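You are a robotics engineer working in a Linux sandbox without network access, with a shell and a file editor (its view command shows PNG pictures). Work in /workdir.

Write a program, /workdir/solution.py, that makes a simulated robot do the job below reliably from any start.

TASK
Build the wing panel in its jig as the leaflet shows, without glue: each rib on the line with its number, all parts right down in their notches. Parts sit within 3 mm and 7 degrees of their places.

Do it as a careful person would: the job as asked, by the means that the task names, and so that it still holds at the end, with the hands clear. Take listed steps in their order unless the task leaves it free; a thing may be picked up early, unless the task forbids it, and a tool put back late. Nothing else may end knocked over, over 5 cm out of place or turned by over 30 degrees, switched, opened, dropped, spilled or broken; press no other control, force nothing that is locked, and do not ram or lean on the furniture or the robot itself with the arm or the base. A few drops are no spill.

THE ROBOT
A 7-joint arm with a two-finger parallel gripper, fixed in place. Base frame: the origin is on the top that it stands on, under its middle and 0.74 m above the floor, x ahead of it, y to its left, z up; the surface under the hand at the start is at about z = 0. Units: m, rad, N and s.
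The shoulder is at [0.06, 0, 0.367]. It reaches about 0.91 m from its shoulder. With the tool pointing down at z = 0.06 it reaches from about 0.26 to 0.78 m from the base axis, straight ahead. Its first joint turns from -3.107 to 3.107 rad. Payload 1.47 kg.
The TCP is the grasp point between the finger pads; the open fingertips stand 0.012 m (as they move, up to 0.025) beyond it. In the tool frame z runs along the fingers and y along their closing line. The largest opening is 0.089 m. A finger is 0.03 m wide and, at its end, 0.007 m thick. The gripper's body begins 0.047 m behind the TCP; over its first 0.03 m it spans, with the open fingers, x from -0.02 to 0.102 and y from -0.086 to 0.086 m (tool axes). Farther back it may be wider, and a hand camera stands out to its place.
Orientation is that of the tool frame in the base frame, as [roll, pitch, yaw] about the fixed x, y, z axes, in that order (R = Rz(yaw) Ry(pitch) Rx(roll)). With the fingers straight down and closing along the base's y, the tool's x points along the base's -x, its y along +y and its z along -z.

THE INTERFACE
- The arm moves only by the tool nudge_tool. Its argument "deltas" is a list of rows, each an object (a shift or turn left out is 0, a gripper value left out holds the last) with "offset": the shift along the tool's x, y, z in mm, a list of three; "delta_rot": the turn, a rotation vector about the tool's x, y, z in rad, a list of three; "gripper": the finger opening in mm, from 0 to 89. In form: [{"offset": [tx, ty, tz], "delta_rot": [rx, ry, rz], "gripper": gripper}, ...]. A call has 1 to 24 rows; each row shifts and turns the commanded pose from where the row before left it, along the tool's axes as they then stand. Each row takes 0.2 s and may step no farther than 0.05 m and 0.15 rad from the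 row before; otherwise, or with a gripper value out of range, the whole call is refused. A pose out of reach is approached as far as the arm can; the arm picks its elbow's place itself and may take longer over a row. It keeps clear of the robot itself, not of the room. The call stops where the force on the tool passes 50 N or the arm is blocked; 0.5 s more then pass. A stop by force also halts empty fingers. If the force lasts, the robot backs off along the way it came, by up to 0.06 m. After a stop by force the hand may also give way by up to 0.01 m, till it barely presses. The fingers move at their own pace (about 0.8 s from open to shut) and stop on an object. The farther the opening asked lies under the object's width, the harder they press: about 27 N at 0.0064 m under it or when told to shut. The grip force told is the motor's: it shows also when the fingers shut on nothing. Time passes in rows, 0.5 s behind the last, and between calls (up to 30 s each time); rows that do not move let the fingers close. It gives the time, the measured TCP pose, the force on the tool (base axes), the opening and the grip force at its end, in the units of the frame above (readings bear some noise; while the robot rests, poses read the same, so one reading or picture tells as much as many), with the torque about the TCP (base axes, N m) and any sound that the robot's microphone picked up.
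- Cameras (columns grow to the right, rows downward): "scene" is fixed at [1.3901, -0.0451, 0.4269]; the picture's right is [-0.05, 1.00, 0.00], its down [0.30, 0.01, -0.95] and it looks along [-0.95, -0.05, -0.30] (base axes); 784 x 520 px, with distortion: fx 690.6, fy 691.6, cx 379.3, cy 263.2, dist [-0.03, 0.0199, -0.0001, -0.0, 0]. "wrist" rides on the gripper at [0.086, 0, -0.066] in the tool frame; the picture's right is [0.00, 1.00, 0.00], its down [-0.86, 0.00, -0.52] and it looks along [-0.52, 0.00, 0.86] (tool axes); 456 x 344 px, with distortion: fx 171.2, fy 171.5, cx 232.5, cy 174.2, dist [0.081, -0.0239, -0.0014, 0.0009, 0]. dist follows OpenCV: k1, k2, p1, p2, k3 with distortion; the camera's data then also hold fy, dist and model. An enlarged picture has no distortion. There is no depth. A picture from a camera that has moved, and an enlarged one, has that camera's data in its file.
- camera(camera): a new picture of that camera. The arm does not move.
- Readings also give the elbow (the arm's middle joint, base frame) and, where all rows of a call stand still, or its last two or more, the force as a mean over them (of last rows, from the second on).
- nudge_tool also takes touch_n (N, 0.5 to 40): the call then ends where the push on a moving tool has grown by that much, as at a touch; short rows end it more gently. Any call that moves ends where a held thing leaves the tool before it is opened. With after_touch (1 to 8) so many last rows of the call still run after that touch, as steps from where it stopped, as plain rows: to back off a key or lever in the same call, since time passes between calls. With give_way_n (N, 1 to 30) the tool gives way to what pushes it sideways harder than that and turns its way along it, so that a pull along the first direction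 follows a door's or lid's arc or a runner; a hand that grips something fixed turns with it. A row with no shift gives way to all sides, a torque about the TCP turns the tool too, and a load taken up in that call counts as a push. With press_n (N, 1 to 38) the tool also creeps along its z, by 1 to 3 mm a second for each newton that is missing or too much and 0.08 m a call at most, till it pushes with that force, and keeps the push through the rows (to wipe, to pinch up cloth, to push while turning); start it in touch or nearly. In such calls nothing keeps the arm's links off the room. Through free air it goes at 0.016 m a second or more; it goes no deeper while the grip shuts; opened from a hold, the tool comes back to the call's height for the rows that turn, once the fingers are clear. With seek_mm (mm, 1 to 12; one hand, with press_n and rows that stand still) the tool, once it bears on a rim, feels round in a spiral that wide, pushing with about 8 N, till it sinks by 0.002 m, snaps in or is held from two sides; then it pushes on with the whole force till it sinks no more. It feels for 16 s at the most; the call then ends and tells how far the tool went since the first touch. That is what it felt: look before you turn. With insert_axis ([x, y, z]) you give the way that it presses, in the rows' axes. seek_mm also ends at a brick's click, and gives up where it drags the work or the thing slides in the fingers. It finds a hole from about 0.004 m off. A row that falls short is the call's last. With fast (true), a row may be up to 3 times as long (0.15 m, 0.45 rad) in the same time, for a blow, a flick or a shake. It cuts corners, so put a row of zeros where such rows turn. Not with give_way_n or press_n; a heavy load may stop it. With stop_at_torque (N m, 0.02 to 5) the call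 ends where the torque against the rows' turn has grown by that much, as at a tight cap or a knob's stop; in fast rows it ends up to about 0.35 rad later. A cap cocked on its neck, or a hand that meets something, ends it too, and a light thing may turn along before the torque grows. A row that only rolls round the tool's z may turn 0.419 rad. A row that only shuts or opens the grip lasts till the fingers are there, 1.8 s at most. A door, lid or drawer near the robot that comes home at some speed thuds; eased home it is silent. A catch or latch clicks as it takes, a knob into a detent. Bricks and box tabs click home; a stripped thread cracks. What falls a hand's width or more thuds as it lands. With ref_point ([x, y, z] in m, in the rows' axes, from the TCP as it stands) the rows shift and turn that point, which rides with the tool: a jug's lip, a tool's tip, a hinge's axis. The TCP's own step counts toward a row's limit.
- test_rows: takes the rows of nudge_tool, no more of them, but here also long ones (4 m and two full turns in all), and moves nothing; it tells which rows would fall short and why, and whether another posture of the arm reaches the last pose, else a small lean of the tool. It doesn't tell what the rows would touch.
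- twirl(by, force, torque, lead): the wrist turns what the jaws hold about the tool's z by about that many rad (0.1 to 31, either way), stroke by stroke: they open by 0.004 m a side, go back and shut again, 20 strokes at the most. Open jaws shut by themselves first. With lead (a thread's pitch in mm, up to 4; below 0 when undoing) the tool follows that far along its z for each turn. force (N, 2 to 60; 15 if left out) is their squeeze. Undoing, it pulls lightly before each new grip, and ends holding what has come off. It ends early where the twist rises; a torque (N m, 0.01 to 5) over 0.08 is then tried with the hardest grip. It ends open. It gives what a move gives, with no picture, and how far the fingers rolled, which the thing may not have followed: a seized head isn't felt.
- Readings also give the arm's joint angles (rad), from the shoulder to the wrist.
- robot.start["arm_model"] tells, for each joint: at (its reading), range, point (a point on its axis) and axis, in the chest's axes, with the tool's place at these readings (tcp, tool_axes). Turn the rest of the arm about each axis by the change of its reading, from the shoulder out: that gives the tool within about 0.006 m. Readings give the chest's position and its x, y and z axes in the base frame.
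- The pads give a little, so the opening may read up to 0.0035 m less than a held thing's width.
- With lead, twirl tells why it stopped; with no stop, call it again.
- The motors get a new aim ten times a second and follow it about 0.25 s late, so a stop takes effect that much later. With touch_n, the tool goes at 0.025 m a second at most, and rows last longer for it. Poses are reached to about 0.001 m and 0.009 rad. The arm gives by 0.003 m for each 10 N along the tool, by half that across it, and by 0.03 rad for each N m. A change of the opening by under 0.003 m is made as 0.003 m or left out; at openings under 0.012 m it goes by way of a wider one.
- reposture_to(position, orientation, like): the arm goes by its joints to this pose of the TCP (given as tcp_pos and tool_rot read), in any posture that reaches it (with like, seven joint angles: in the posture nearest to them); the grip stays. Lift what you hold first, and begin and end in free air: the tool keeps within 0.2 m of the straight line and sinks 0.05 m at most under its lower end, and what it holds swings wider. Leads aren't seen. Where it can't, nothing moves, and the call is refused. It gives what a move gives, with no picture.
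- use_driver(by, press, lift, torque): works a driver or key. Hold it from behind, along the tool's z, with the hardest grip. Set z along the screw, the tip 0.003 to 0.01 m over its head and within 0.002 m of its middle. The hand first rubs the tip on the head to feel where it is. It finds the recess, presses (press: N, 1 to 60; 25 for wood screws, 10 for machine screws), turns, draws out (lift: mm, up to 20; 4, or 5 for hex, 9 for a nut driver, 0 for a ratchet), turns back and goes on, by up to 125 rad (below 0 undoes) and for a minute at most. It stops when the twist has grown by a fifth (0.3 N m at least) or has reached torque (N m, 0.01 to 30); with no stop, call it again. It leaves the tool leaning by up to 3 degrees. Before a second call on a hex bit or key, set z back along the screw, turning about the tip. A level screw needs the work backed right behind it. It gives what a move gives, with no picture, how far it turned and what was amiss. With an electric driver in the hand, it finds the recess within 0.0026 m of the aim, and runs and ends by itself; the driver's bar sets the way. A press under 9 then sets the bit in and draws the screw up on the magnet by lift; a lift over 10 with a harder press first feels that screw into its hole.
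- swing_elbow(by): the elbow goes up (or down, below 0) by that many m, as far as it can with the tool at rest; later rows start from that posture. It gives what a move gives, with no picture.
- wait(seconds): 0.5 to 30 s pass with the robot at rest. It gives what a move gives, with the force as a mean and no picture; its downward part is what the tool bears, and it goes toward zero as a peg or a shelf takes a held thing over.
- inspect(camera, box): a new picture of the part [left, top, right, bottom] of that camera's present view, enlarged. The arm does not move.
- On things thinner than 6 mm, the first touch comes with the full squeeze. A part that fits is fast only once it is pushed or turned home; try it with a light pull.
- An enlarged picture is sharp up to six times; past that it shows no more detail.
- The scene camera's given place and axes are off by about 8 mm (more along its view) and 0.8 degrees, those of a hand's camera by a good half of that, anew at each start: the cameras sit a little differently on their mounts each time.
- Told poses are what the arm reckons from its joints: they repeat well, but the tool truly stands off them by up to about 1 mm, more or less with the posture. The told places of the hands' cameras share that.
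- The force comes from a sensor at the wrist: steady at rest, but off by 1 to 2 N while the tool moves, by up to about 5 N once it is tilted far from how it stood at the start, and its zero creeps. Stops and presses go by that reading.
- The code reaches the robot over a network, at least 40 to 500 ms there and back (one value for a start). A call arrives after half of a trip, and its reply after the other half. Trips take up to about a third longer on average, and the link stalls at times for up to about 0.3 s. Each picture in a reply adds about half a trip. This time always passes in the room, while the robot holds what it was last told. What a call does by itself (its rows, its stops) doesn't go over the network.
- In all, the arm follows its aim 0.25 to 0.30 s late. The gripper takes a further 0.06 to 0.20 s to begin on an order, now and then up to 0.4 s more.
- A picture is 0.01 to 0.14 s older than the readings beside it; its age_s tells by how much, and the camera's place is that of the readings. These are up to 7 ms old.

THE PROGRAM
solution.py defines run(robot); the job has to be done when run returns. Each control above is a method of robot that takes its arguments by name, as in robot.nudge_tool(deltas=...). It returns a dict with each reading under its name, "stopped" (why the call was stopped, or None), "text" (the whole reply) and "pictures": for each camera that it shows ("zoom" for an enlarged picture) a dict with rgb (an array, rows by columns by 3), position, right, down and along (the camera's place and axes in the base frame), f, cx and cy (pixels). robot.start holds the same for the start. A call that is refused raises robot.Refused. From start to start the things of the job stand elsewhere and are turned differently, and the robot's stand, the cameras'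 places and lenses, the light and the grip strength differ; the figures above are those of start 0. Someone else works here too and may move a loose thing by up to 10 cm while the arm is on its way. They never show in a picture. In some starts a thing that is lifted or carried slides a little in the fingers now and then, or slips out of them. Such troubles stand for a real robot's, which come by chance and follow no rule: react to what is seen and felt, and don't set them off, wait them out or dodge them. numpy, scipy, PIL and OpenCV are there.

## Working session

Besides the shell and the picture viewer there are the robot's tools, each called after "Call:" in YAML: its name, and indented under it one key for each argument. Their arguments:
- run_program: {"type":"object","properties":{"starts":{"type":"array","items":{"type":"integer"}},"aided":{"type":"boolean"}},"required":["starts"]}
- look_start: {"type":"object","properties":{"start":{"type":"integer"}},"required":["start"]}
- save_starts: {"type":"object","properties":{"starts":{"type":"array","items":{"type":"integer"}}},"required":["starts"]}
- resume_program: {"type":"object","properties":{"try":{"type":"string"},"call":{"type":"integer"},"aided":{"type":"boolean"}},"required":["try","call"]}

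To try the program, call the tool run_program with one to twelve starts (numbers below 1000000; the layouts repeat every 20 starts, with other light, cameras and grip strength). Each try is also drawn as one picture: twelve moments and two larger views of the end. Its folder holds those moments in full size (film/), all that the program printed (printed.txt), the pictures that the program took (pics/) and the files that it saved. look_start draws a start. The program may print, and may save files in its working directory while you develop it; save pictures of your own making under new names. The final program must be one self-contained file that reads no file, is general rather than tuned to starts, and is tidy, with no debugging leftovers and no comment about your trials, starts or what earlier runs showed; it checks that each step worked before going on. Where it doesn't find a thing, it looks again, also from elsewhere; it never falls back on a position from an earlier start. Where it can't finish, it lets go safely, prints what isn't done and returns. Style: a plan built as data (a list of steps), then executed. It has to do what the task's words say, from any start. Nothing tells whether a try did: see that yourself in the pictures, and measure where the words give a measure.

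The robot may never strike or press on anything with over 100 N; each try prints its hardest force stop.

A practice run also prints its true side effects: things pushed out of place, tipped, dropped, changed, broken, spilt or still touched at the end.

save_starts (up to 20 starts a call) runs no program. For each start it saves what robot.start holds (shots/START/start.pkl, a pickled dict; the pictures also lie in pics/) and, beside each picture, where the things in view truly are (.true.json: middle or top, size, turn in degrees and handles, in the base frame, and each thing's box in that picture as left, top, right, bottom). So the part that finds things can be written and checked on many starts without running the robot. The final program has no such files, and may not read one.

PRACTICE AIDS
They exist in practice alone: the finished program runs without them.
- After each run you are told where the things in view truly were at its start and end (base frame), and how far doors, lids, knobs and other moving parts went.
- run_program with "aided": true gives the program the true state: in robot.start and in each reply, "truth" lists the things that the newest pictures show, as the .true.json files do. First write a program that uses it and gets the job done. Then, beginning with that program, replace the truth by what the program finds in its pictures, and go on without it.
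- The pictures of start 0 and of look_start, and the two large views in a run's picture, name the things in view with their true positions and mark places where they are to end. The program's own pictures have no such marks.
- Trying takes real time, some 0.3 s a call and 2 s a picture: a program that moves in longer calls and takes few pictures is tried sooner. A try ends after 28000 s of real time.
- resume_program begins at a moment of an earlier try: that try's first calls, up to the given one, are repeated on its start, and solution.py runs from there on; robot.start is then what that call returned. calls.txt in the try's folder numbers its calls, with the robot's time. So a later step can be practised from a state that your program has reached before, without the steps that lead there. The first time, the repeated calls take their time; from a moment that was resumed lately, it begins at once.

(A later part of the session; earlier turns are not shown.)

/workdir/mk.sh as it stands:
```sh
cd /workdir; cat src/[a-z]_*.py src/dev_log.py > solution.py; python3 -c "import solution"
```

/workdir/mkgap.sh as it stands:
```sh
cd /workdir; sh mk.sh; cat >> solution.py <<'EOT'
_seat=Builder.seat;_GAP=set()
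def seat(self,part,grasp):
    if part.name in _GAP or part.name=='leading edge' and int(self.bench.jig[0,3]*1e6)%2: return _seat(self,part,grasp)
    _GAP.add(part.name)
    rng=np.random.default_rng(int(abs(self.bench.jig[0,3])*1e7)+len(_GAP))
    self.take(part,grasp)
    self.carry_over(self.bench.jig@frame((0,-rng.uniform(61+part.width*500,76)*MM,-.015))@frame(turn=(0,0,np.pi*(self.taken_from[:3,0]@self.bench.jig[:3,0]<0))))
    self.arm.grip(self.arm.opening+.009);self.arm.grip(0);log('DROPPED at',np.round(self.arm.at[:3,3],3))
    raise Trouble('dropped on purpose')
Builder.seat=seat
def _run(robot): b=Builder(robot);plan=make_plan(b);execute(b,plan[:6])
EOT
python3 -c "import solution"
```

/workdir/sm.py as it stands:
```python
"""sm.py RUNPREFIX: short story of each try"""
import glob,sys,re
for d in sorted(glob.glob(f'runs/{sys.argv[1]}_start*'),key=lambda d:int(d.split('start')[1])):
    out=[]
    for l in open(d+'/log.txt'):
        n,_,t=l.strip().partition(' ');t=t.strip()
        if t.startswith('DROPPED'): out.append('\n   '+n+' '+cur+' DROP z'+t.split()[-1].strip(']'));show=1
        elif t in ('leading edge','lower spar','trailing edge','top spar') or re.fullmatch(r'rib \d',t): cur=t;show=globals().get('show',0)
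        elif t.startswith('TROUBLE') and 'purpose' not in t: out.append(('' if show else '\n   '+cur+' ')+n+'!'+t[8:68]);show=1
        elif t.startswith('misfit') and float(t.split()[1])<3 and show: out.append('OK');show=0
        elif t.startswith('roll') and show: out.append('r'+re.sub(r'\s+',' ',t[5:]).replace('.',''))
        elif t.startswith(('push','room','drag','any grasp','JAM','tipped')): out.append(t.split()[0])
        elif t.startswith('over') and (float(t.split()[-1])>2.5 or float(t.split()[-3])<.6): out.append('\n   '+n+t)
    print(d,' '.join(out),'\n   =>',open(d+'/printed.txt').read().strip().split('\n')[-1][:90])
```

View /workdir/tmp/a.png

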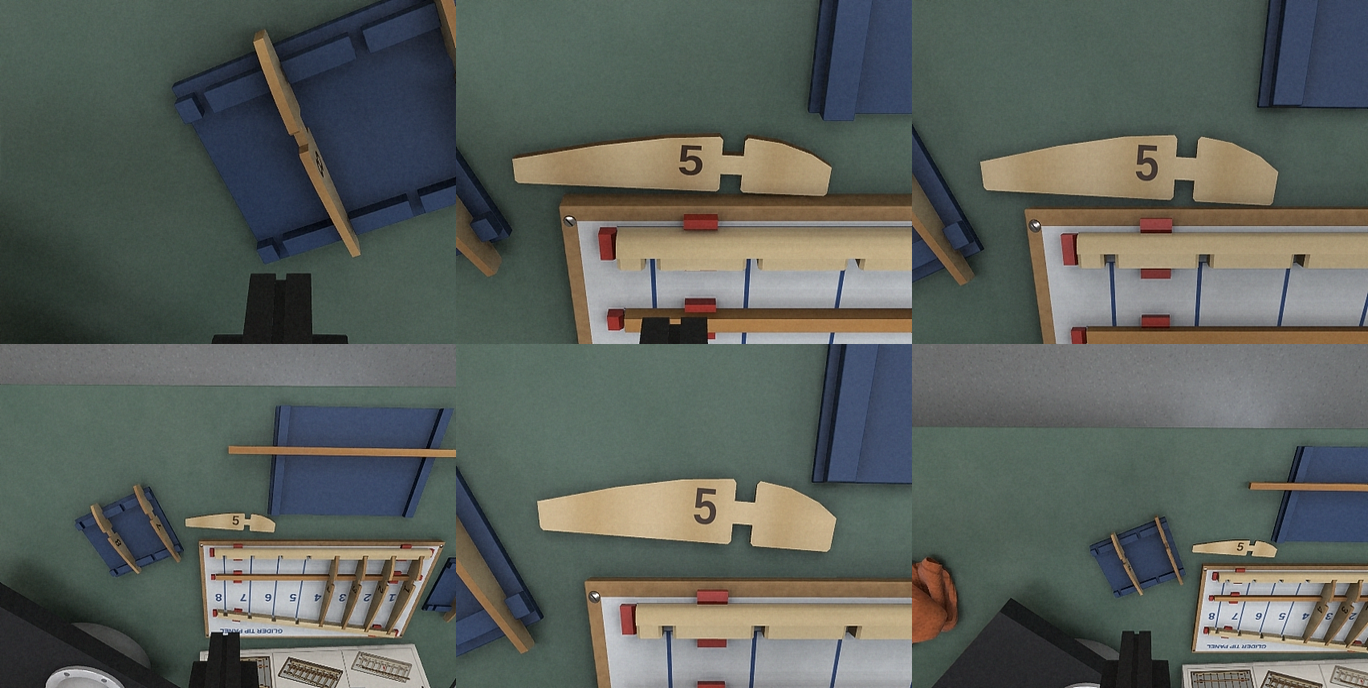

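Call:
resume_program:
  try: "044_start40"
  call: 418

```text
start 40: the program ran to its end; ended at 842 s after 178 calls; force stops 0; side effects: none; picture: runs/048_start40/film.png
truly, at the start (base frame, m): leading edge middle [0.612, -0.006, 0.019], turned 135.0 degrees; trailing edge middle [0.536, -0.082, 0.018], turned 135.0 degrees; spruce spar middle [0.587, -0.031, 0.016], turned 135.0 degrees; spruce spar middle [0.561, -0.056, 0.016], turned 135.0 degrees; wing rib middle [0.616, -0.375, 0.019], turned 132.0 degrees; wing rib middle [0.296, 0.086, 0.019], turned 157.0 degrees; wing rib middle [0.643, -0.396, 0.019], turned 132.0 degrees; wing rib middle [0.577, -0.318, 0.019], turned 132.0 degrees; wing rib middle [0.237, 0.121, 0.019], turned 157.0 degrees; wing rib middle [0.604, -0.339, 0.019], turned 132.0 degrees; wing rib middle [0.333, 0.087, 0.019], turned 157.0 degrees; wing rib middle [0.272, 0.116, 0.019], turned 157.0 degrees; leaflet middle [0.272, -0.338, 0.133], turned 138.0 degrees; glue bottle middle [0.403, -0.615, 0.088], turned 155.0 degrees
truly, at the end (base frame, m): leading edge middle [0.476, -0.111, 0.019], turned 135.0 degrees; trailing edge middle [0.379, -0.208, 0.018], turned 127.0 degrees; spruce spar middle [0.588, -0.031, 0.016], turned 134.0 degrees; spruce spar middle [0.446, -0.141, 0.016], turned 135.0 degrees; wing rib middle [0.524, -0.271, 0.025], turned 135.0 degrees; wing rib middle [0.497, -0.239, 0.025], turned 135.0 degrees; wing rib middle [0.469, -0.208, 0.025], turned 135.0 degrees; wing rib middle [0.442, -0.175, 0.025], turned 135.0 degrees; wing rib middle [0.414, -0.144, 0.025], turned 135.0 degrees; wing rib middle [0.604, -0.34, 0.019], turned 132.0 degrees; wing rib middle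 [0.335, 0.086, 0.019], turned 157.0 degrees; wing rib middle [0.273, 0.116, 0.019], turned 157.0 degrees; leaflet middle [0.272, -0.338, 0.133], turned 138.0 degrees; rib holder middle [0.618, -0.35, 0.007], turned 132.0 degrees; stick rest middle [0.575, -0.043, 0.006], turned 134.0 degrees; rib holder middle [0.288, 0.107, 0.007], turned 157.0 degrees
Trying to seat the rib 5: stopped in row 6: the held thing left the tool; the commanded pose is now the measured one.
The wing panel is built.
```

```bash
cd /workdir && grep -v ease runs/048*/log.txt | cut -c1-220 | sed -n 5,70p
```

```text
[6] rib 5
[10]        | rib 5 -7531 0.00 0.00 [-0. -0.  1.] 67
[10]   refit rib 5 [0. 0.] [ 0.  0.  0. -0. -0.  0.]
[16]        | rib 5 14858 0.93 0.95 [-0. -1. -0.] -47 | rib 5 13868 0.57 0.56 [ 0.03 -0.75 -0.66] -47 | rib 5 10959 0.33 0.36 [-0.04  1.   -0.01] -41
[16]   identify [0.408 0.007 0.018] rib 5 0.93
[16]   misfit 249.2
[16]   roll -90 [137. -76. -10.]
[16]   drag -0.024999998955606086 [(0, 30, 0), (0, 20, 0)]
[31]     ~ nudge_tool stopped in row 5: the force on the tool changed by as much as was asked; the commanded pose now lies on the row's line, as far along as the tool got []
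[38]        | rib 5 15039 0.95 0.96 [-0. -1. -0.] -48 | rib 5 14012 0.58 0.53 [ 0.03 -0.75 -0.66] -47 | rib 5 10288 0.31 0.33 [-0.03  1.   -0.02] -45
[38]   identify [0.406 0.012 0.018] rib 5 0.95
[38]   misfit 250.4
[38]   roll -90 [136. -78. -10.]
[38]   drag -0.024999999981016083 [(0, 30, 0), (0, 20, 0)]
[60]        | rib 5 14803 0.92 0.94 [-0. -1. -0.] -54 | rib 5 13756 0.54 0.51 [ 0.02 -0.76 -0.65] -54 | rib 5 10733 0.36 0.37 [-0.03  1.   -0.01] -49
[60]   identify [0.415 0.022 0.018] rib 5 0.92
[60]   misfit 265.0
[60]   roll -90 [137. -92. -10.]
[60]   any grasp 0.0 [-0.052  0.     0.     0.   ]
[64]   hover 0.96 [ 0.2 -0.  -0.8  0.   0.1  1.1]
[72]   shut 0.0216 [-0.6  0.1 -0.7 -1.6  2.   4.3] [1.3 0.7 3.1]
[74]   load 0.4
[87]        | rib 5 15693 0.95 0.95 [-0.01 -1.    0.  ] 105
[87]   refit rib 5 [0.94 0.95] [-0.3  0.4 -2.1  6.4 13.   4.9]
[87]   misfit 269.2
[87]   roll -90 [ 189. -151.  -10.]
[91]   hover 0.9 [-0.1  0.  -0.2 -0.   0.6  1.1]
[99]   shut 0.0248 [ 1.2 -0.6 -1.7 -1.6 -0.   1.5] [0.2 0.1 1.3]
[101]   load 0.3
[105]   tipped 101.0 0.0041
[123]   neighbour top spar 0.05 1.0 [-0.6 -1.2  0.   0.4 -0.  -7.7]
[123]        | rib 6 -16 0.93 0.52 [-0.   -0.16 -0.99] 134 | rib 5 -18 0.95 0.55 [-0.   -0.16 -0.99] 134 | rib 5 -82 0.92 0.50 [ 0.01  0.16 -0.99] -46
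[123]   identify [0.526 0.042 0.018] rib 6 0.52
[127]        | rib 5 8023 0.99 0.94 [ 0. -0.  1.] 106 | rib 6 7789 0.93 0.89 [-0.01 -0.01  1.  ] 106 | rib 5 6524 0.56 0.55 [ 0.04 -0.   -1.  ] 106
[127]   identify [0.434 0.1   0.018] rib 5 0.94
[127]   misfit 264.3
[127]   roll 0 [ 179. -159.    0.]
[127]   grasp [ 0.004 -0.025  0.     0.     0.   ]
[129]   hover 0.99 [ 0.3 -0.1  0.1 -0.1  0.1 -2.3]
[132]   shut 0.0041 [-0.  -1.1  0.1  3.3  1.9 -1.5] [0.  0.  0.9]
[133]     ~ nudge_tool stopped in row 6: the held thing left the tool; the commanded pose is now the measured one []
[133] TROUBLE stopped in row 6: the held thing left the tool; the commanded pose is now the measured one
[134] rib 5
[140]        | rib 5 8038 0.99 0.93 [-0. -0.  1.] 106 | rib 6 7829 0.94 0.89 [-0.   -0.01  1.  ] 106 | rib 5 6577 0.56 0.56 [ 0.04 -0.   -1.  ] 106
[140]   identify [0.434 0.099 0.018] rib 5 0.93
[140]   misfit 263.9
[140]   roll 0 [ 179. -159.    0.]
[140]   grasp [ 0.004 -0.025  0.     0.     0.   ]
[142]   hover 1.0 [-0.   0.3 -0.2 -0.   0.1 -1.7]
[145]   shut 0.0041 [ 0.3 -0.6  0.1  1.7 -5.7  1.2] [0.1 0.1 0.7]
[147]   load -0.2
[150]   in hand 0.75 0.12 0 [ 1.3  0.  -0.1  0.   0.2 -0. ]
[152]     ~ nudge_tool stopped in row 14: the force on the tool changed by as much as was asked; the commanded pose now lies on the row's line, as far along as the tool got []
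[164]        | rib 5 11103 0.99 0.87 [-0.  0.  1.] 45
[164]   refit rib 5 [0.99 1.   0.97] [ 0.3 -0.1 -0.   2.5  1.9  2.9]
[164]   misfit 0.5
[177]   over leading edge 0.92 0.93 1.0
[177]   over lower spar 0.91 0.92 0.8
[177]   over trailing edge 0.93 0.92 0.7
[177]   over rib 1 0.99 0.92 0.5
[177]   over rib 2 0.98 0.94 0.7
[177]   over rib 3 1.0 0.92 0.8
[177]   over rib 4 0.83 0.72 3.2
[177]   over rib 5 0.92 0.81 1.8
```

```bash
cd /workdir && sh mkgap.sh
```

```text
(no output)
```

Call:
run_program:
  starts: [1,2,7]

```text
start 1: the program ran to its end; ended at 896 s after 447 calls; force stops 0; side effects: none; picture: runs/049_start1/film.png
truly, at the start (base frame, m): leading edge middle [0.586, 0.026, 0.019], turned 135.0 degrees; trailing edge middle [0.51, -0.051, 0.018], turned 135.0 degrees; spruce spar middle [0.56, 0.001, 0.016], turned 135.0 degrees; spruce spar middle [0.535, -0.025, 0.016], turned 135.0 degrees; wing rib middle [0.659, -0.343, 0.019], turned 134.0 degrees; wing rib middle [0.212, 0.026, 0.019], turned 105.0 degrees; wing rib middle [0.686, -0.363, 0.019], turned 134.0 degrees; wing rib middle [0.618, -0.288, 0.019], turned 134.0 degrees; wing rib middle [0.202, 0.094, 0.019], turned 105.0 degrees; wing rib middle [0.646, -0.308, 0.019], turned 134.0 degrees; wing rib middle [0.235, -0.003, 0.019], turned 105.0 degrees; wing rib middle [0.22, 0.063, 0.019], turned 105.0 degrees; stick rest middle [0.548, -0.012, 0.006], turned 135.0 degrees; rib holder middle [0.222, 0.046, 0.007], turned 105.0 degrees
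truly, at the end (base frame, m): leading edge middle [0.475, -0.111, 0.019], turned 135.0 degrees; trailing edge middle [0.378, -0.208, 0.018], turned 127.0 degrees; spruce spar middle [0.573, 0.007, 0.016], turned 132.0 degrees; spruce spar middle [0.445, -0.141, 0.016], turned 135.0 degrees; wing rib middle [0.659, -0.343, 0.019], turned 134.0 degrees; wing rib middle [0.212, 0.026, 0.019], turned 105.0 degrees; wing rib middle [0.686, -0.363, 0.019], turned 134.0 degrees; wing rib middle [0.618, -0.288, 0.019], turned 134.0 degrees; wing rib middle [0.202, 0.094, 0.019], turned 105.0 degrees; wing rib middle [0.646, -0.308, 0.019], turned 134.0 degrees; wing rib middle [0.235, -0.003, 0.019], turned 105.0 degrees; wing rib middle [0.22, 0.063, 0.019], turned 105.0 degrees; leaflet middle [0.225, -0.338, 0.133], turned 133.0 degrees; rib holder middle [0.222, 0.046, 0.007], turned 105.0 degrees; stick rest middle [0.56, -0.005, 0.006], turned 132.0 degrees; rib holder middle [0.66, -0.318, 0.007], turned 134.0 degrees
Trying to seat the leading edge: dropped on purpose.
Trying to seat the leading edge: stopped in row 6: the held thing left the tool; the commanded pose is now the measured one.
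Trying to seat the leading edge: stopped in row 3: the held thing left the tool; the commanded pose is now the measured one.
Trying to seat the lower spar: dropped on purpose.
Trying to seat the trailing edge: dropped on purpose.
The wing panel is built.

start 2: the program ran to its end; ended at 535 s after 319 calls; force stops 0; side effects: none; picture: runs/049_start2/film.png
truly, at the start (base frame, m): leading edge middle [0.536, -0.01, 0.019], turned 136.0 degrees; trailing edge middle [0.46, -0.087, 0.018], turned 136.0 degrees; spruce spar middle [0.511, -0.036, 0.016], turned 136.0 degrees; spruce spar middle [0.486, -0.061, 0.016], turned 136.0 degrees; wing rib middle [0.628, -0.37, 0.019], turned 137.0 degrees; wing rib middle [0.222, 0.007, 0.019], turned 128.0 degrees; wing rib middle [0.657, -0.389, 0.019], turned 137.0 degrees; wing rib middle [0.584, -0.318, 0.019], turned 137.0 degrees; wing rib middle [0.187, 0.066, 0.019], turned 128.0 degrees; wing rib middle [0.613, -0.337, 0.019], turned 137.0 degrees; wing rib middle [0.255, -0.01, 0.019], turned 128.0 degrees; wing rib middle [0.215, 0.045, 0.019], turned 128.0 degrees; leaflet middle [0.19, -0.407, 0.133], turned 137.0 degrees; masking tape middle [-0.078, -0.233, 0.013], turned -45.0 degrees
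truly, at the end (base frame, m): leading edge middle [0.44, -0.147, 0.019], turned 135.0 degrees; trailing edge middle [0.343, -0.244, 0.018], turned 127.0 degrees; spruce spar middle [0.51, -0.036, 0.016], turned 136.0 degrees; spruce spar middle [0.41, -0.177, 0.016], turned 135.0 degrees; wing rib middle [0.628, -0.37, 0.019], turned 137.0 degrees; wing rib middle [0.222, 0.007, 0.019], turned 128.0 degrees; wing rib middle [0.657, -0.389, 0.019], turned 137.0 degrees; wing rib middle [0.584, -0.318, 0.019], turned 137.0 degrees; wing rib middle [0.187, 0.066, 0.019], turned 128.0 degrees; wing rib middle [0.613, -0.337, 0.019], turned 137.0 degrees; wing rib middle [0.255, -0.01, 0.019], turned 128.0 degrees; wing rib middle [0.215, 0.045, 0.019], turned 128.0 degrees; leaflet middle [0.19, -0.407, 0.133], turned 137.0 degrees; stick rest middle [0.502, -0.045, 0.006], turned 137.0 degrees; rib holder middle [0.224, 0.03, 0.007], turned 128.0 degrees; rib holder middle [0.627, -0.346, 0.007], turned 137.0 degrees
Trying to seat the lower spar: dropped on purpose.
Trying to seat the trailing edge: dropped on purpose.
Trying to seat the trailing edge: stopped in row 7: the held thing left the tool; the commanded pose is now the measured one.
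The wing panel is built.

start 7: the program ran to its end; ended at 641 s after 344 calls; force stops 0; side effects: none; picture: runs/049_start7/film.png
truly, at the start (base frame, m): leading edge middle [0.645, -0.037, 0.019], turned 136.0 degrees; trailing edge middle [0.569, -0.114, 0.018], turned 136.0 degrees; spruce spar middle [0.62, -0.063, 0.016], turned 136.0 degrees; spruce spar middle [0.594, -0.089, 0.016], turned 136.0 degrees; wing rib middle [0.682, -0.389, 0.019], turned 135.0 degrees; wing rib middle [0.257, 0.036, 0.019], turned 106.0 degrees; wing rib middle [0.71, -0.409, 0.019], turned 135.0 degrees; wing rib middle [0.64, -0.334, 0.019], turned 135.0 degrees; wing rib middle [0.247, 0.104, 0.019], turned 106.0 degrees; wing rib middle [0.668, -0.354, 0.019], turned 135.0 degrees; wing rib middle [0.281, 0.008, 0.019], turned 106.0 degrees; wing rib middle [0.265, 0.074, 0.019], turned 106.0 degrees; rib holder middle [0.267, 0.057, 0.007], turned 106.0 degrees; stick rest middle [0.607, -0.076, 0.006], turned 136.0 degrees
truly, at the end (base frame, m): leading edge middle [0.511, -0.147, 0.019], turned 135.0 degrees; trailing edge middle [0.414, -0.244, 0.018], turned 127.0 degrees; spruce spar middle [0.621, -0.057, 0.016], turned 138.0 degrees; spruce spar middle [0.481, -0.177, 0.016], turned 135.0 degrees; wing rib middle [0.682, -0.389, 0.019], turned 135.0 degrees; wing rib middle [0.257, 0.036, 0.019], turned 106.0 degrees; wing rib middle [0.71, -0.409, 0.019], turned 135.0 degrees; wing rib middle [0.64, -0.334, 0.019], turned 135.0 degrees; wing rib middle [0.247, 0.104, 0.019], turned 106.0 degrees; wing rib middle [0.668, -0.354, 0.019], turned 135.0 degrees; wing rib middle [0.281, 0.008, 0.019], turned 106.0 degrees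; wing rib middle [0.265, 0.074, 0.019], turned 106.0 degrees; leaflet middle [0.282, -0.371, 0.133], turned 139.0 degrees; stick rest middle [0.61, -0.071, 0.006], turned 137.0 degrees; rib holder middle [0.683, -0.364, 0.007], turned 135.0 degrees; rib holder middle [0.267, 0.057, 0.007], turned 106.0 degrees
Trying to seat the leading edge: dropped on purpose.
Trying to seat the lower spar: dropped on purpose.
Trying to seat the trailing edge: dropped on purpose.
The wing panel is built.
```

```bash
cd /workdir && python3 sm.py 049; grep -h " load" runs/049*/log.txt | awk '{print $3}' | sort -n | tr '\n' ' '; sh mk.sh
```

```text
runs/049_start1 
   [81] leading edge DROP z0.054 r0 [ 1 -74 -4] push r0 [ 56 -75 -4] any [113]!stopped in row 6: the held thing left the tool; the commande r-77 [43 1 13] [135]!stopped in row 3: the held thing left the tool; the commande r93 [45 -7 10] r-1 [-4 39 7] OK 
   [220] lower spar DROP z0.053 r1 [ -1 -75 -8] push r1 [-10 -75 -8] push r1 [ 56 -76 -8] any r0 [-1 72 4] OK 
   [313] trailing edge DROP z0.054 r1 [ 1 -74 -6] drag r2 [ -0 -79 -6] drag r92 [ 1 -92 -5] r0 [-2 39 6] OK 
   => The wing panel is built.
runs/049_start2 
   [105] lower spar DROP z0.054 r0 [ -1 -75 -8] room r0 [ -1 -75 -8] drag r3 [ -1 -84 -8] OK 
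   [208] trailing edge DROP z0.053 r1 [ 0 -72 -6] drag r1 [ -0 -80 -6] drag r1 [ -1 -88 -6] [268]!stopped in row 7: the held thing left the tool; the commande r1 [-0 50 6] OK 
   => The wing panel is built.
runs/049_start7 
   [80] leading edge DROP z0.055 r-1 [ 1 -73 -5] push r0 [ 57 -74 -5] any r0 [-1 71 7] OK 
   [166] lower spar DROP z0.054 r1 [ -1 -70 -8] push r0 [ 55 -70 -8] any r1 [-1 71 4] OK 
   [251] trailing edge DROP z0.053 r1 [ 1 -72 -6] drag r1 [ -0 -81 -6] drag r1 [ -1 -90 -6] OK 
   => The wing panel is built.
-0.2 -0.1 0.0 0.0 0.1 0.1 0.1 0.1 0.1 0.1 0.2 0.2 0.2 0.2 0.2 0.2 0.2 0.2 0.3 0.3 0.3 0.3 0.3 0.4 0.4 
```

Call:
run_program:
  starts: [45,46,47,48,49,50,51,52,53,55]

```text
start 45: the program ran to its end; ended at 605 s after 441 calls; force stops 0; side effects: none; picture: runs/050_start45/film.png
truly, at the start (base frame, m): leading edge middle [0.576, 0.027, 0.019], turned 133.0 degrees; trailing edge middle [0.497, -0.047, 0.018], turned 133.0 degrees; spruce spar middle [0.55, 0.002, 0.016], turned 133.0 degrees; spruce spar middle [0.524, -0.022, 0.016], turned 133.0 degrees; wing rib middle [0.641, -0.348, 0.019], turned 135.0 degrees; wing rib middle [0.303, 0.119, 0.019], turned 111.0 degrees; wing rib middle [0.669, -0.368, 0.019], turned 135.0 degrees; wing rib middle [0.6, -0.294, 0.019], turned 135.0 degrees; wing rib middle [0.288, 0.185, 0.019], turned 111.0 degrees; wing rib middle [0.628, -0.314, 0.019], turned 135.0 degrees; wing rib middle [0.329, 0.092, 0.019], turned 111.0 degrees; wing rib middle [0.308, 0.157, 0.019], turned 111.0 degrees; leaflet middle [0.226, -0.371, 0.133], turned 136.0 degrees; masking tape middle [-0.042, -0.198, 0.013], turned -45.0 degrees; glue bottle middle [0.403, -0.615, 0.088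], turned 155.0 degrees
truly, at the end (base frame, m): leading edge middle [0.476, -0.111, 0.019], turned 135.0 degrees; trailing edge middle [0.379, -0.208, 0.018], turned 127.0 degrees; spruce spar middle [0.446, -0.141, 0.033], turned 135.0 degrees; spruce spar middle [0.446, -0.141, 0.016], turned 135.0 degrees; wing rib middle [0.524, -0.271, 0.025], turned 135.0 degrees; wing rib middle [0.497, -0.239, 0.025], turned 135.0 degrees; wing rib middle [0.469, -0.207, 0.025], turned 135.0 degrees; wing rib middle [0.441, -0.175, 0.025], turned 135.0 degrees; wing rib middle [0.414, -0.144, 0.025], turned 135.0 degrees; wing rib middle [0.386, -0.112, 0.025], turned 135.0 degrees; wing rib middle [0.359, -0.08, 0.025], turned 135.0 degrees; wing rib middle [0.331, -0.049, 0.025], turned 135.0 degrees; leaflet middle [0.226, -0.371, 0.133], turned 136.0 degrees; stick rest middle [0.537, -0.01, 0.006], turned 133.0 degrees; rib holder middle [0.642, -0.323, 0.007], turned 135.0 degrees; rib holder middle [0.312, 0.139, 0.007], turned 111.0 degrees
The wing panel is built.

start 46: the program ran to its end; ended at 634 s after 430 calls; force stops 0; side effects: none; picture: runs/050_start46/film.png
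truly, at the start (base frame, m): leading edge middle [0.554, -0.035, 0.019], turned 133.0 degrees; trailing edge middle [0.475, -0.108, 0.018], turned 133.0 degrees; spruce spar middle [0.528, -0.059, 0.016], turned 133.0 degrees; spruce spar middle [0.502, -0.084, 0.016], turned 133.0 degrees; wing rib middle [0.603, -0.386, 0.019], turned 135.0 degrees; wing rib middle [0.226, 0.002, 0.019], turned 133.0 degrees; wing rib middle [0.631, -0.406, 0.019], turned 135.0 degrees; wing rib middle [0.561, -0.331, 0.019], turned 135.0 degrees; wing rib middle [0.186, 0.058, 0.019], turned 133.0 degrees; wing rib middle [0.589, -0.351, 0.019], turned 135.0 degrees; wing rib middle [0.26, -0.013, 0.019], turned 133.0 degrees; wing rib middle [0.216, 0.039, 0.019], turned 133.0 degrees; leaflet middle [0.231, -0.406, 0.133], turned 134.0 degrees; masking tape middle [-0.078, -0.233, 0.013], turned -45.0 degrees; glue bottle middle [0.368, -0.65, 0.088], turned 155.0 degrees
truly, at the end (base frame, m): leading edge middle [0.441, -0.147, 0.019], turned 135.0 degrees; trailing edge middle [0.344, -0.244, 0.018], turned 127.0 degrees; spruce spar middle [0.412, -0.176, 0.033], turned 135.0 degrees; spruce spar middle [0.41, -0.176, 0.016], turned 135.0 degrees; wing rib middle [0.49, -0.306, 0.025], turned 135.0 degrees; wing rib middle [0.462, -0.274, 0.025], turned 135.0 degrees; wing rib middle [0.434, -0.242, 0.025], turned 135.0 degrees; wing rib middle [0.407, -0.211, 0.025], turned 135.0 degrees; wing rib middle [0.379, -0.179, 0.025], turned 135.0 degrees; wing rib middle [0.352, -0.147, 0.025], turned 135.0 degrees; wing rib middle [0.324, -0.115, 0.025], turned 135.0 degrees; wing rib middle [0.296, -0.084, 0.025], turned 135.0 degrees; leaflet middle [0.231, -0.406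, 0.133], turned 134.0 degrees; stick rest middle [0.515, -0.071, 0.006], turned 133.0 degrees; rib holder middle [0.604, -0.361, 0.007], turned 136.0 degrees; rib holder middle [0.228, 0.023, 0.007], turned 133.0 degrees
The wing panel is built.

start 47: the program ran to its end; ended at 640 s after 449 calls; force stops 0; side effects: none; picture: runs/050_start47/film.png
truly, at the start (base frame, m): leading edge middle [0.645, -0.037, 0.019], turned 136.0 degrees; trailing edge middle [0.569, -0.114, 0.018], turned 136.0 degrees; spruce spar middle [0.62, -0.063, 0.016], turned 136.0 degrees; spruce spar middle [0.594, -0.089, 0.016], turned 136.0 degrees; wing rib middle [0.682, -0.389, 0.019], turned 135.0 degrees; wing rib middle [0.257, 0.036, 0.019], turned 106.0 degrees; wing rib middle [0.71, -0.409, 0.019], turned 135.0 degrees; wing rib middle [0.64, -0.334, 0.019], turned 135.0 degrees; wing rib middle [0.247, 0.104, 0.019], turned 106.0 degrees; wing rib middle [0.668, -0.354, 0.019], turned 135.0 degrees; wing rib middle [0.281, 0.008, 0.019], turned 106.0 degrees; wing rib middle [0.265, 0.074, 0.019], turned 106.0 degrees; leaflet middle [0.282, -0.371, 0.133], turned 139.0 degrees
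truly, at the end (base frame, m): leading edge middle [0.512, -0.147, 0.019], turned 135.0 degrees; trailing edge middle [0.415, -0.244, 0.018], turned 127.0 degrees; spruce spar middle [0.482, -0.177, 0.033], turned 135.0 degrees; spruce spar middle [0.481, -0.176, 0.016], turned 135.0 degrees; wing rib middle [0.56, -0.306, 0.025], turned 135.0 degrees; wing rib middle [0.533, -0.274, 0.025], turned 135.0 degrees; wing rib middle [0.505, -0.243, 0.025], turned 135.0 degrees; wing rib middle [0.477, -0.211, 0.025], turned 135.0 degrees; wing rib middle [0.45, -0.179, 0.025], turned 135.0 degrees; wing rib middle [0.422, -0.148, 0.025], turned 135.0 degrees; wing rib middle [0.394, -0.116, 0.025], turned 135.0 degrees; wing rib middle [0.367, -0.084, 0.025], turned 135.0 degrees; leaflet middle [0.282, -0.371, 0.133], turned 139.0 degrees; stick rest middle [0.607, -0.076, 0.006], turned 136.0 degrees; rib holder middle [0.684, -0.367, 0.007], turned 136.0 degrees; rib holder middle [0.268, 0.056, 0.007], turned 107.0 degrees
The wing panel is built.

start 48: the program ran to its end; ended at 176 s after 109 calls; force stops 0; side effects: none; picture: runs/050_start48/film.png
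truly, at the start (base frame, m): leading edge middle [0.631, -0.041, 0.019], turned 135.0 degrees; trailing edge middle [0.555, -0.117, 0.018], turned 135.0 degrees; spruce spar middle [0.606, -0.066, 0.016], turned 135.0 degrees; spruce spar middle [0.58, -0.092, 0.016], turned 135.0 degrees; wing rib middle [0.678, -0.388, 0.019], turned 136.0 degrees; wing rib middle [0.244, -0.025, 0.019], turned 131.0 degrees; wing rib middle [0.707, -0.408, 0.019], turned 136.0 degrees; wing rib middle [0.635, -0.334, 0.019], turned 136.0 degrees; wing rib middle [0.206, 0.032, 0.019], turned 131.0 degrees; wing rib middle [0.664, -0.354, 0.019], turned 136.0 degrees; wing rib middle [0.277, -0.042, 0.019], turned 131.0 degrees; wing rib middle [0.235, 0.012, 0.019], turned 131.0 degrees; stick rest middle [0.593, -0.079, 0.006], turned 135.0 degrees; leaflet middle [0.302, -0.36, 0.133], turned 134.0 degrees; rib holder middle [0.244, -0.003, 0.007], turned 131.0 degrees
truly, at the end (base frame, m): leading edge middle [0.631, -0.041, 0.019], turned 135.0 degrees; trailing edge middle [0.555, -0.117, 0.018], turned 135.0 degrees; spruce spar middle [0.606, -0.066, 0.016], turned 135.0 degrees; spruce spar middle [0.58, -0.092, 0.016], turned 135.0 degrees; wing rib middle [0.678, -0.388, 0.019], turned 136.0 degrees; wing rib middle [0.244, -0.025, 0.019], turned 131.0 degrees; wing rib middle [0.707, -0.408, 0.019], turned 136.0 degrees; wing rib middle [0.635, -0.334, 0.019], turned 136.0 degrees; wing rib middle [0.206, 0.032, 0.019], turned 131.0 degrees; wing rib middle [0.664, -0.354, 0.019], turned 136.0 degrees; wing rib middle [0.277, -0.042, 0.019], turned 131.0 degrees; wing rib middle [0.235, 0.012, 0.019], turned 131.0 degrees
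Trying to find the jig: the jig is nowhere to be seen.
Trying to find the jig: the jig is nowhere to be seen.
Trying to find the jig: the jig is nowhere to be seen.
Trying to find the jig: the jig is nowhere to be seen.
Trying to find the jig: the jig is nowhere to be seen.
Trying to find the jig: the jig is nowhere to be seen.
Trying to find the jig: the jig is nowhere to be seen.
Trying to find the jig: the jig is nowhere to be seen.
Not done: find the jig; measure the jig; seat the leading edge; seat the lower spar; seat the trailing edge; look the strips over; seat the rib 1; seat the rib 2; seat the rib 3; seat the rib 4; seat the rib 5; seat the rib 6; seat the rib 7; seat the rib 8; look the ribs over; seat the top spar; look the panel over.

start 49: the program ran to its end; ended at 576 s after 436 calls; force stops 0; side effects: none; picture: runs/050_start49/film.png
truly, at the start (base frame, m): leading edge middle [0.587, -0.045, 0.007], turned 133.0 degrees; trailing edge middle [0.454, -0.091, 0.018], turned 132.0 degrees; spruce spar middle [0.508, -0.043, 0.016], turned 132.0 degrees; spruce spar middle [0.481, -0.067, 0.016], turned 132.0 degrees; wing rib middle [0.541, -0.379, 0.019], turned 134.0 degrees; wing rib middle [0.27, 0.099, 0.019], turned 113.0 degrees; wing rib middle [0.569, -0.399, 0.019], turned 134.0 degrees; wing rib middle [0.5, -0.324, 0.019], turned 134.0 degrees; wing rib middle [0.251, 0.165, 0.019], turned 113.0 degrees; wing rib middle [0.528, -0.344, 0.019], turned 134.0 degrees; wing rib middle [0.296, 0.073, 0.019], turned 113.0 degrees; wing rib middle [0.273, 0.137, 0.019], turned 113.0 degrees; rib holder middle [0.277, 0.12, 0.007], turned 113.0 degrees; stick rest middle [0.494, -0.055, 0.006], turned 132.0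 degrees
truly, at the end (base frame, m): leading edge middle [0.405, -0.111, 0.019], turned 135.0 degrees; trailing edge middle [0.308, -0.208, 0.018], turned 127.0 degrees; spruce spar middle [0.375, -0.142, 0.033], turned 135.0 degrees; spruce spar middle [0.375, -0.142, 0.016], turned 135.0 degrees; wing rib middle [0.453, -0.271, 0.025], turned 135.0 degrees; wing rib middle [0.425, -0.239, 0.025], turned 135.0 degrees; wing rib middle [0.397, -0.207, 0.025], turned 135.0 degrees; wing rib middle [0.37, -0.175, 0.025], turned 135.0 degrees; wing rib middle [0.342, -0.143, 0.025], turned 135.0 degrees; wing rib middle [0.314, -0.112, 0.025], turned 135.0 degrees; wing rib middle [0.287, -0.08, 0.025], turned 135.0 degrees; wing rib middle [0.259, -0.048, 0.025], turned 135.0 degrees; leaflet middle [0.202, -0.353, 0.133], turned 136.0 degrees; rib holder middle [0.541, -0.352, 0.007], turned 134.0 degrees; stick rest middle [0.496, -0.055, 0.006], turned 133.0 degrees; glue bottle middle [0.333, -0.615, 0.088], turned 155.0 degrees
The wing panel is built.

start 50: the program ran to its end; ended at 6454 s after 5071 calls; force stops 0; side effects: none; picture: runs/050_start50/film.png
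truly, at the start (base frame, m): leading edge middle [0.625, -0.037, 0.019], turned 137.0 degrees; trailing edge middle [0.55, -0.116, 0.018], turned 137.0 degrees; spruce spar middle [0.6, -0.063, 0.016], turned 137.0 degrees; spruce spar middle [0.575, -0.09, 0.016], turned 137.0 degrees; wing rib middle [0.682, -0.389, 0.019], turned 135.0 degrees; wing rib middle [0.28, 0.042, 0.019], turned 132.0 degrees; wing rib middle [0.71, -0.409, 0.019], turned 135.0 degrees; wing rib middle [0.64, -0.334, 0.019], turned 135.0 degrees; wing rib middle [0.241, 0.099, 0.019], turned 132.0 degrees; wing rib middle [0.668, -0.354, 0.019], turned 135.0 degrees; wing rib middle [0.313, 0.027, 0.019], turned 132.0 degrees; wing rib middle [0.27, 0.079, 0.019], turned 132.0 degrees; leaflet middle [0.285, -0.38, 0.133], turned 128.0 degrees; glue bottle middle [0.439, -0.65, 0.088], turned 155.0 degrees
truly, at the end (base frame, m): leading edge middle [0.512, -0.146, 0.022], turned 135.0 degrees; trailing edge middle [0.376, -0.233, 0.017], turned 128.0 degrees; spruce spar middle [0.607, -0.054, 0.016], turned 140.0 degrees; spruce spar middle [0.481, -0.177, 0.016], turned 135.0 degrees; wing rib middle [0.652, -0.285, 0.022], turned -82.0 degrees; wing rib middle [0.28, 0.04, 0.026], turned 133.0 degrees; wing rib middle [0.601, -0.186, 0.014], turned -134.0 degrees; wing rib middle [0.646, -0.34, 0.019], turned 137.0 degrees; wing rib middle [0.252, 0.087, 0.015], turned 135.0 degrees; wing rib middle [0.674, -0.359, 0.019], turned 136.0 degrees; wing rib middle [0.318, 0.024, 0.019], turned 134.0 degrees; wing rib middle [0.273, 0.075, 0.019], turned 134.0 degrees; stick rest middle [0.596, -0.067, 0.006], turned 140.0 degrees; rib holder middle [0.688, -0.368, 0.007],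 turned 137.0 degrees; leaflet middle [0.285, -0.38, 0.133], turned 128.0 degrees; rib holder middle [0.283, 0.061, 0.007], turned 134.0 degrees
Trying to look the ribs over: the arm did not get where it was sent.
Trying to look the ribs over: the leading edge does not come to sit right.
Trying to look the ribs over: the leading edge does not come to sit right.
Trying to look the ribs over: the leading edge does not come to sit right.
Trying to look the ribs over: the leading edge does not come to sit right.
Trying to look the ribs over: the leading edge does not come to sit right.
Trying to look the ribs over: the leading edge is no longer where it was.
Trying to look the ribs over: the leading edge does not come to sit right.
Not done: look the ribs over; seat the top spar; look the panel over.

start 51: the program ran to its end; ended at 588 s after 437 calls; force stops 0; side effects: none; picture: runs/050_start51/film.png
truly, at the start (base frame, m): leading edge middle [0.636, -0.032, 0.019], turned 132.0 degrees; trailing edge middle [0.556, -0.104, 0.018], turned 132.0 degrees; spruce spar middle [0.609, -0.056, 0.016], turned 132.0 degrees; spruce spar middle [0.583, -0.08, 0.016], turned 132.0 degrees; wing rib middle [0.682, -0.389, 0.019], turned 135.0 degrees; wing rib middle [0.28, 0.004, 0.019], turned 127.0 degrees; wing rib middle [0.71, -0.409, 0.019], turned 135.0 degrees; wing rib middle [0.64, -0.335, 0.019], turned 135.0 degrees; wing rib middle [0.246, 0.064, 0.019], turned 127.0 degrees; wing rib middle [0.668, -0.355, 0.019], turned 135.0 degrees; wing rib middle [0.312, -0.015, 0.019], turned 127.0 degrees; wing rib middle [0.273, 0.042, 0.019], turned 127.0 degrees; leaflet middle [0.248, -0.395, 0.133], turned 131.0 degrees; glue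 bottle middle [0.438, -0.651, 0.088], turned 155.0 degrees
truly, at the end (base frame, m): leading edge middle [0.512, -0.147, 0.019], turned 135.0 degrees; trailing edge middle [0.414, -0.244, 0.018], turned 127.0 degrees; spruce spar middle [0.482, -0.177, 0.033], turned 135.0 degrees; spruce spar middle [0.481, -0.177, 0.016], turned 135.0 degrees; wing rib middle [0.56, -0.307, 0.025], turned 135.0 degrees; wing rib middle [0.532, -0.275, 0.025], turned 135.0 degrees; wing rib middle [0.505, -0.243, 0.025], turned 135.0 degrees; wing rib middle [0.477, -0.211, 0.025], turned 135.0 degrees; wing rib middle [0.45, -0.18, 0.025], turned 135.0 degrees; wing rib middle [0.422, -0.147, 0.025], turned 135.0 degrees; wing rib middle [0.395, -0.116, 0.025], turned 135.0 degrees; wing rib middle [0.367, -0.084, 0.025], turned 135.0 degrees; leaflet middle [0.248, -0.395, 0.133], turned 131.0 degrees; stick rest middle [0.596, -0.068, 0.006], turned 132.0 degrees; rib holder middle [0.686, -0.367, 0.007], turned 135.0 degrees; rib holder middle [0.283, 0.025, 0.007], turned 126.0 degrees
The wing panel is built.

start 52: the program ran to its end; ended at 573 s after 427 calls; force stops 0; side effects: none; picture: runs/050_start52/film.png
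truly, at the start (base frame, m): leading edge middle [0.511, 0.021, 0.019], turned 139.0 degrees; trailing edge middle [0.44, -0.06, 0.018], turned 139.0 degrees; spruce spar middle [0.487, -0.006, 0.016], turned 139.0 degrees; spruce spar middle [0.464, -0.033, 0.016], turned 139.0 degrees; wing rib middle [0.569, -0.359, 0.019], turned 133.0 degrees; wing rib middle [0.227, 0.08, 0.019], turned 110.0 degrees; wing rib middle [0.596, -0.38, 0.019], turned 133.0 degrees; wing rib middle [0.529, -0.304, 0.019], turned 133.0 degrees; wing rib middle [0.212, 0.147, 0.019], turned 110.0 degrees; wing rib middle [0.556, -0.324, 0.019], turned 133.0 degrees; wing rib middle [0.253, 0.054, 0.019], turned 110.0 degrees; wing rib middle [0.232, 0.118, 0.019], turned 110.0 degrees; stick rest middle [0.475, -0.019, 0.006], turned 139.0 degrees; rib holder middle [0.236, 0.102, 0.007], turned 110.0 degrees; rib holder middle [0.57, -0.334, 0.007], turned 133.0 degrees; leaflet middle [0.184, -0.354, 0.133], turned 149.0 degrees
truly, at the end (base frame, m): leading edge middle [0.405, -0.111, 0.019], turned 135.0 degrees; trailing edge middle [0.308, -0.208, 0.018], turned 127.0 degrees; spruce spar middle [0.374, -0.142, 0.033], turned 135.0 degrees; spruce spar middle [0.375, -0.141, 0.016], turned 135.0 degrees; wing rib middle [0.453, -0.272, 0.025], turned 135.0 degrees; wing rib middle [0.425, -0.24, 0.025], turned 135.0 degrees; wing rib middle [0.397, -0.208, 0.025], turned 135.0 degrees; wing rib middle [0.37, -0.176, 0.025], turned 135.0 degrees; wing rib middle [0.342, -0.144, 0.025], turned 135.0 degrees; wing rib middle [0.315, -0.112, 0.025], turned 135.0 degrees; wing rib middle [0.287, -0.08, 0.025], turned 135.0 degrees; wing rib middle [0.259, -0.049, 0.025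], turned 135.0 degrees; leaflet middle [0.184, -0.354, 0.133], turned 149.0 degrees; stick rest middle [0.475, -0.019, 0.006], turned 139.0 degrees; rib holder middle [0.571, -0.335, 0.007], turned 133.0 degrees; rib holder middle [0.237, 0.1, 0.007], turned 110.0 degrees
The wing panel is built.

start 53: the program ran to its end; ended at 555 s after 445 calls; force stops 0; side effects: none; picture: runs/050_start53/film.png
truly, at the start (base frame, m): leading edge middle [0.498, -0.226, 0.019], turned 120.0 degrees; trailing edge middle [0.476, -0.024, 0.018], turned 134.0 degrees; spruce spar middle [0.527, 0.026, 0.016], turned 134.0 degrees; spruce spar middle [0.502, 0.001, 0.016], turned 134.0 degrees; wing rib middle [0.682, -0.389, 0.019], turned 135.0 degrees; wing rib middle [0.264, 0.004, 0.019], turned 109.0 degrees; wing rib middle [0.71, -0.409, 0.019], turned 135.0 degrees; wing rib middle [0.64, -0.334, 0.019], turned 135.0 degrees; wing rib middle [0.25, 0.071, 0.019], turned 109.0 degrees; wing rib middle [0.668, -0.354, 0.019], turned 135.0 degrees; wing rib middle [0.289, -0.023, 0.019], turned 109.0 degrees; wing rib middle [0.269, 0.042, 0.019], turned 109.0 degrees; leaflet middle [0.318, -0.371, 0.133], turned 136.0 degrees; rib holder middle [0.683, -0.364, 0.007], turned 135.0 degrees; stick rest middle [0.515, 0.013, 0.006], turned 134.0 degrees; rib holder middle [0.272, 0.025, 0.007], turned 109.0 degrees
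truly, at the end (base frame, m): leading edge middle [0.511, -0.146, 0.019], turned 135.0 degrees; trailing edge middle [0.414, -0.243, 0.018], turned 127.0 degrees; spruce spar middle [0.481, -0.177, 0.033], turned 135.0 degrees; spruce spar middle [0.481, -0.177, 0.016], turned 135.0 degrees; wing rib middle [0.559, -0.307, 0.025], turned 135.0 degrees; wing rib middle [0.531, -0.275, 0.025], turned 135.0 degrees; wing rib middle [0.504, -0.243, 0.025], turned 135.0 degrees; wing rib middle [0.476, -0.211, 0.025], turned 135.0 degrees; wing rib middle [0.448, -0.179, 0.025], turned 135.0 degrees; wing rib middle [0.421, -0.147, 0.025], turned 135.0 degrees; wing rib middle [0.393, -0.116, 0.025], turned 135.0 degrees; wing rib middle [0.366, -0.084, 0.025], turned 135.0 degrees; leaflet middle [0.318, -0.371, 0.133], turned 136.0 degrees; rib holder middle [0.683, -0.364, 0.007], turned 135.0 degrees; stick rest middle [0.515, 0.013, 0.006], turned 134.0 degrees; rib holder middle [0.273, 0.025, 0.007], turned 109.0 degrees
The wing panel is built.

start 55: the program ran to its end; ended at 3150 s after 2487 calls; force stops 0; side effects: none; picture: runs/050_start55/film.png
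truly, at the start (base frame, m): leading edge middle [0.667, -0.06, 0.019], turned 136.0 degrees; trailing edge middle [0.592, -0.138, 0.018], turned 136.0 degrees; spruce spar middle [0.642, -0.086, 0.016], turned 136.0 degrees; spruce spar middle [0.617, -0.112, 0.016], turned 136.0 degrees; wing rib middle [0.628, -0.438, 0.019], turned 141.0 degrees; wing rib middle [0.244, -0.005, 0.019], turned 102.0 degrees; wing rib middle [0.658, -0.455, 0.019], turned 141.0 degrees; wing rib middle [0.581, -0.388, 0.019], turned 141.0 degrees; wing rib middle [0.239, 0.064, 0.019], turned 102.0 degrees; wing rib middle [0.611, -0.405, 0.019], turned 141.0 degrees; wing rib middle [0.266, -0.035, 0.019], turned 102.0 degrees; wing rib middle [0.255, 0.032, 0.019], turned 102.0 degrees; stick rest middle [0.63, -0.099, 0.006], turned 136.0 degrees; leaflet middle [0.29, -0.376, 0.133], turned 131.0 degrees; rib holder middle [0.256, 0.015, 0.007], turned 102.0 degrees; rib holder middle [0.627, -0.413, 0.007], turned 141.0 degrees
truly, at the end (base frame, m): leading edge middle [0.511, -0.146, 0.019], turned 135.0 degrees; trailing edge middle [0.414, -0.243, 0.018], turned 127.0 degrees; spruce spar middle [0.644, -0.082, 0.016], turned 138.0 degrees; spruce spar middle [0.481, -0.177, 0.016], turned 135.0 degrees; wing rib middle [0.56, -0.305, 0.025], turned 135.0 degrees; wing rib middle [0.484, 0.105, 0.002], turned 26.0 degrees; wing rib middle [0.538, -0.277, 0.025], turned 141.0 degrees; wing rib middle [0.585, -0.393, 0.019], turned 141.0 degrees; wing rib middle [0.241, 0.062, 0.019], turned 102.0 degrees; wing rib middle [0.616, -0.409, 0.019], turned 141.0 degrees; wing rib middle [0.273, -0.034, 0.022], turned 101.0 degrees; wing rib middle [0.255, 0.03, 0.019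], turned 102.0 degrees; rib holder middle [0.26, 0.014, 0.007], turned 102.0 degrees; stick rest middle [0.634, -0.095, 0.006], turned 137.0 degrees
Trying to look the panel over: the top spar is no longer where it was.
Trying to look the panel over: the arm did not get where it was sent.
Trying to look the panel over: the leading edge does not come to sit right.
Trying to look the panel over: the fingers did not close on the leading edge.
Trying to look the panel over: the fingers did not close on the leading edge.
Trying to look the panel over: the rib 2 does not come to sit right.
Trying to look the panel over: the rib 2 does not come to sit right.
Trying to look the panel over: stopped in row 3: the held thing left the tool; the commanded pose is now the measured one.
Not done: look the panel over.
```

```bash
cd /workdir; ls runs/050_start48/pics | grep png | head -8; python3 - <<'E'
from PIL import Image
import glob
fs=sorted(glob.glob('runs/050_start48/pics/*.png'))[:6]
ims=[Image.open(f).convert('RGB').resize((456,344)) for f in fs]
W=Image.new('RGB',(456*3,344*2))
for i,m in enumerate(ims): W.paste(m,(456*(i%3),344*(i//3)))
W.save('tmp/a.png')
E
grep -n "over\|misfit\|TROUBLE" runs/050_start50/log.txt | head -40 | cut -c1-150
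```

```text
000_scene.png
000_wrist.png
005_zoom.png
007_zoom.png
010_zoom.png
012_zoom.png
015_zoom.png
021_zoom.png
27:[63]   misfit 162.6
30:[65]   hover 0.99 [ 0.5  0.8 -0.2 -0.1  0.1 -0.7]
38:[86]   misfit 0.8
42:[92]   misfit 133.1
45:[94]   hover 1.0 [-0.   0.6  0.2  0.  -0.  -0.8]
54:[116]   misfit 0.6
58:[122]   misfit 214.4
61:[124]   hover 0.97 [ 0.5  0.8 -0.1  0.   0.  -1.3]
72:[147]   misfit 0.6
73:[160]   over leading edge 0.87 0.88 1.0
74:[160]   over lower spar 0.93 0.94 0.8
75:[160]   over trailing edge 0.89 0.92 1.0
79:[164]   misfit 147.8
82:[166]   hover 1.0 [-0.  -0.2 -0.1  0.   0.1  3.2]
97:[191]   misfit 0.7
101:[195]   misfit 408.7
104:[197]   hover 1.0 [ 0.8  0.1 -0.5  0.1  0.1 -1.8]
117:[222]   misfit 0.8
121:[226]   misfit 266.1
124:[229]   hover 0.93 [-0.1 -0.6  0.4  0.1  0.1  0.4]
135:[250]   misfit 0.4
139:[254]   misfit 208.5
142:[256]   hover 1.0 [-0.3 -0.3 -1.   0.2  0.1  1.2]
173:[302]   misfit 0.5
177:[306]   misfit 349.9
180:[308]   hover 1.0 [ 0.1  0.2 -0.2  0.  -0.1 -2.5]
193:[331]   misfit 1.2
197:[338]   misfit 327.8
200:[340]   hover 1.0 [-0.1 -0.2 -0.3  0.3  0.2  1. ]
211:[361]   misfit 1.2
215:[366]   misfit 164.2
218:[368]   hover 1.0 [ 0.8  0.2  0.2 -0.   0.2 -0.2]
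230:[390]   misfit 1.0
234:[394]   misfit 187.5
237:[396]   hover 1.0 [ 0.6  0.3 -0.2 -0.1 -0.  -1.6]
248:[419]   misfit 0.8
249:[432]   over leading edge 0.01 0.06 4.2
250:[432]   over lower spar 0.9 0.93 0.9
251:[432]   over trailing edge 0.93 0.87 1.0
252:[432]   over rib 1 0.78 0.8 0.6
```

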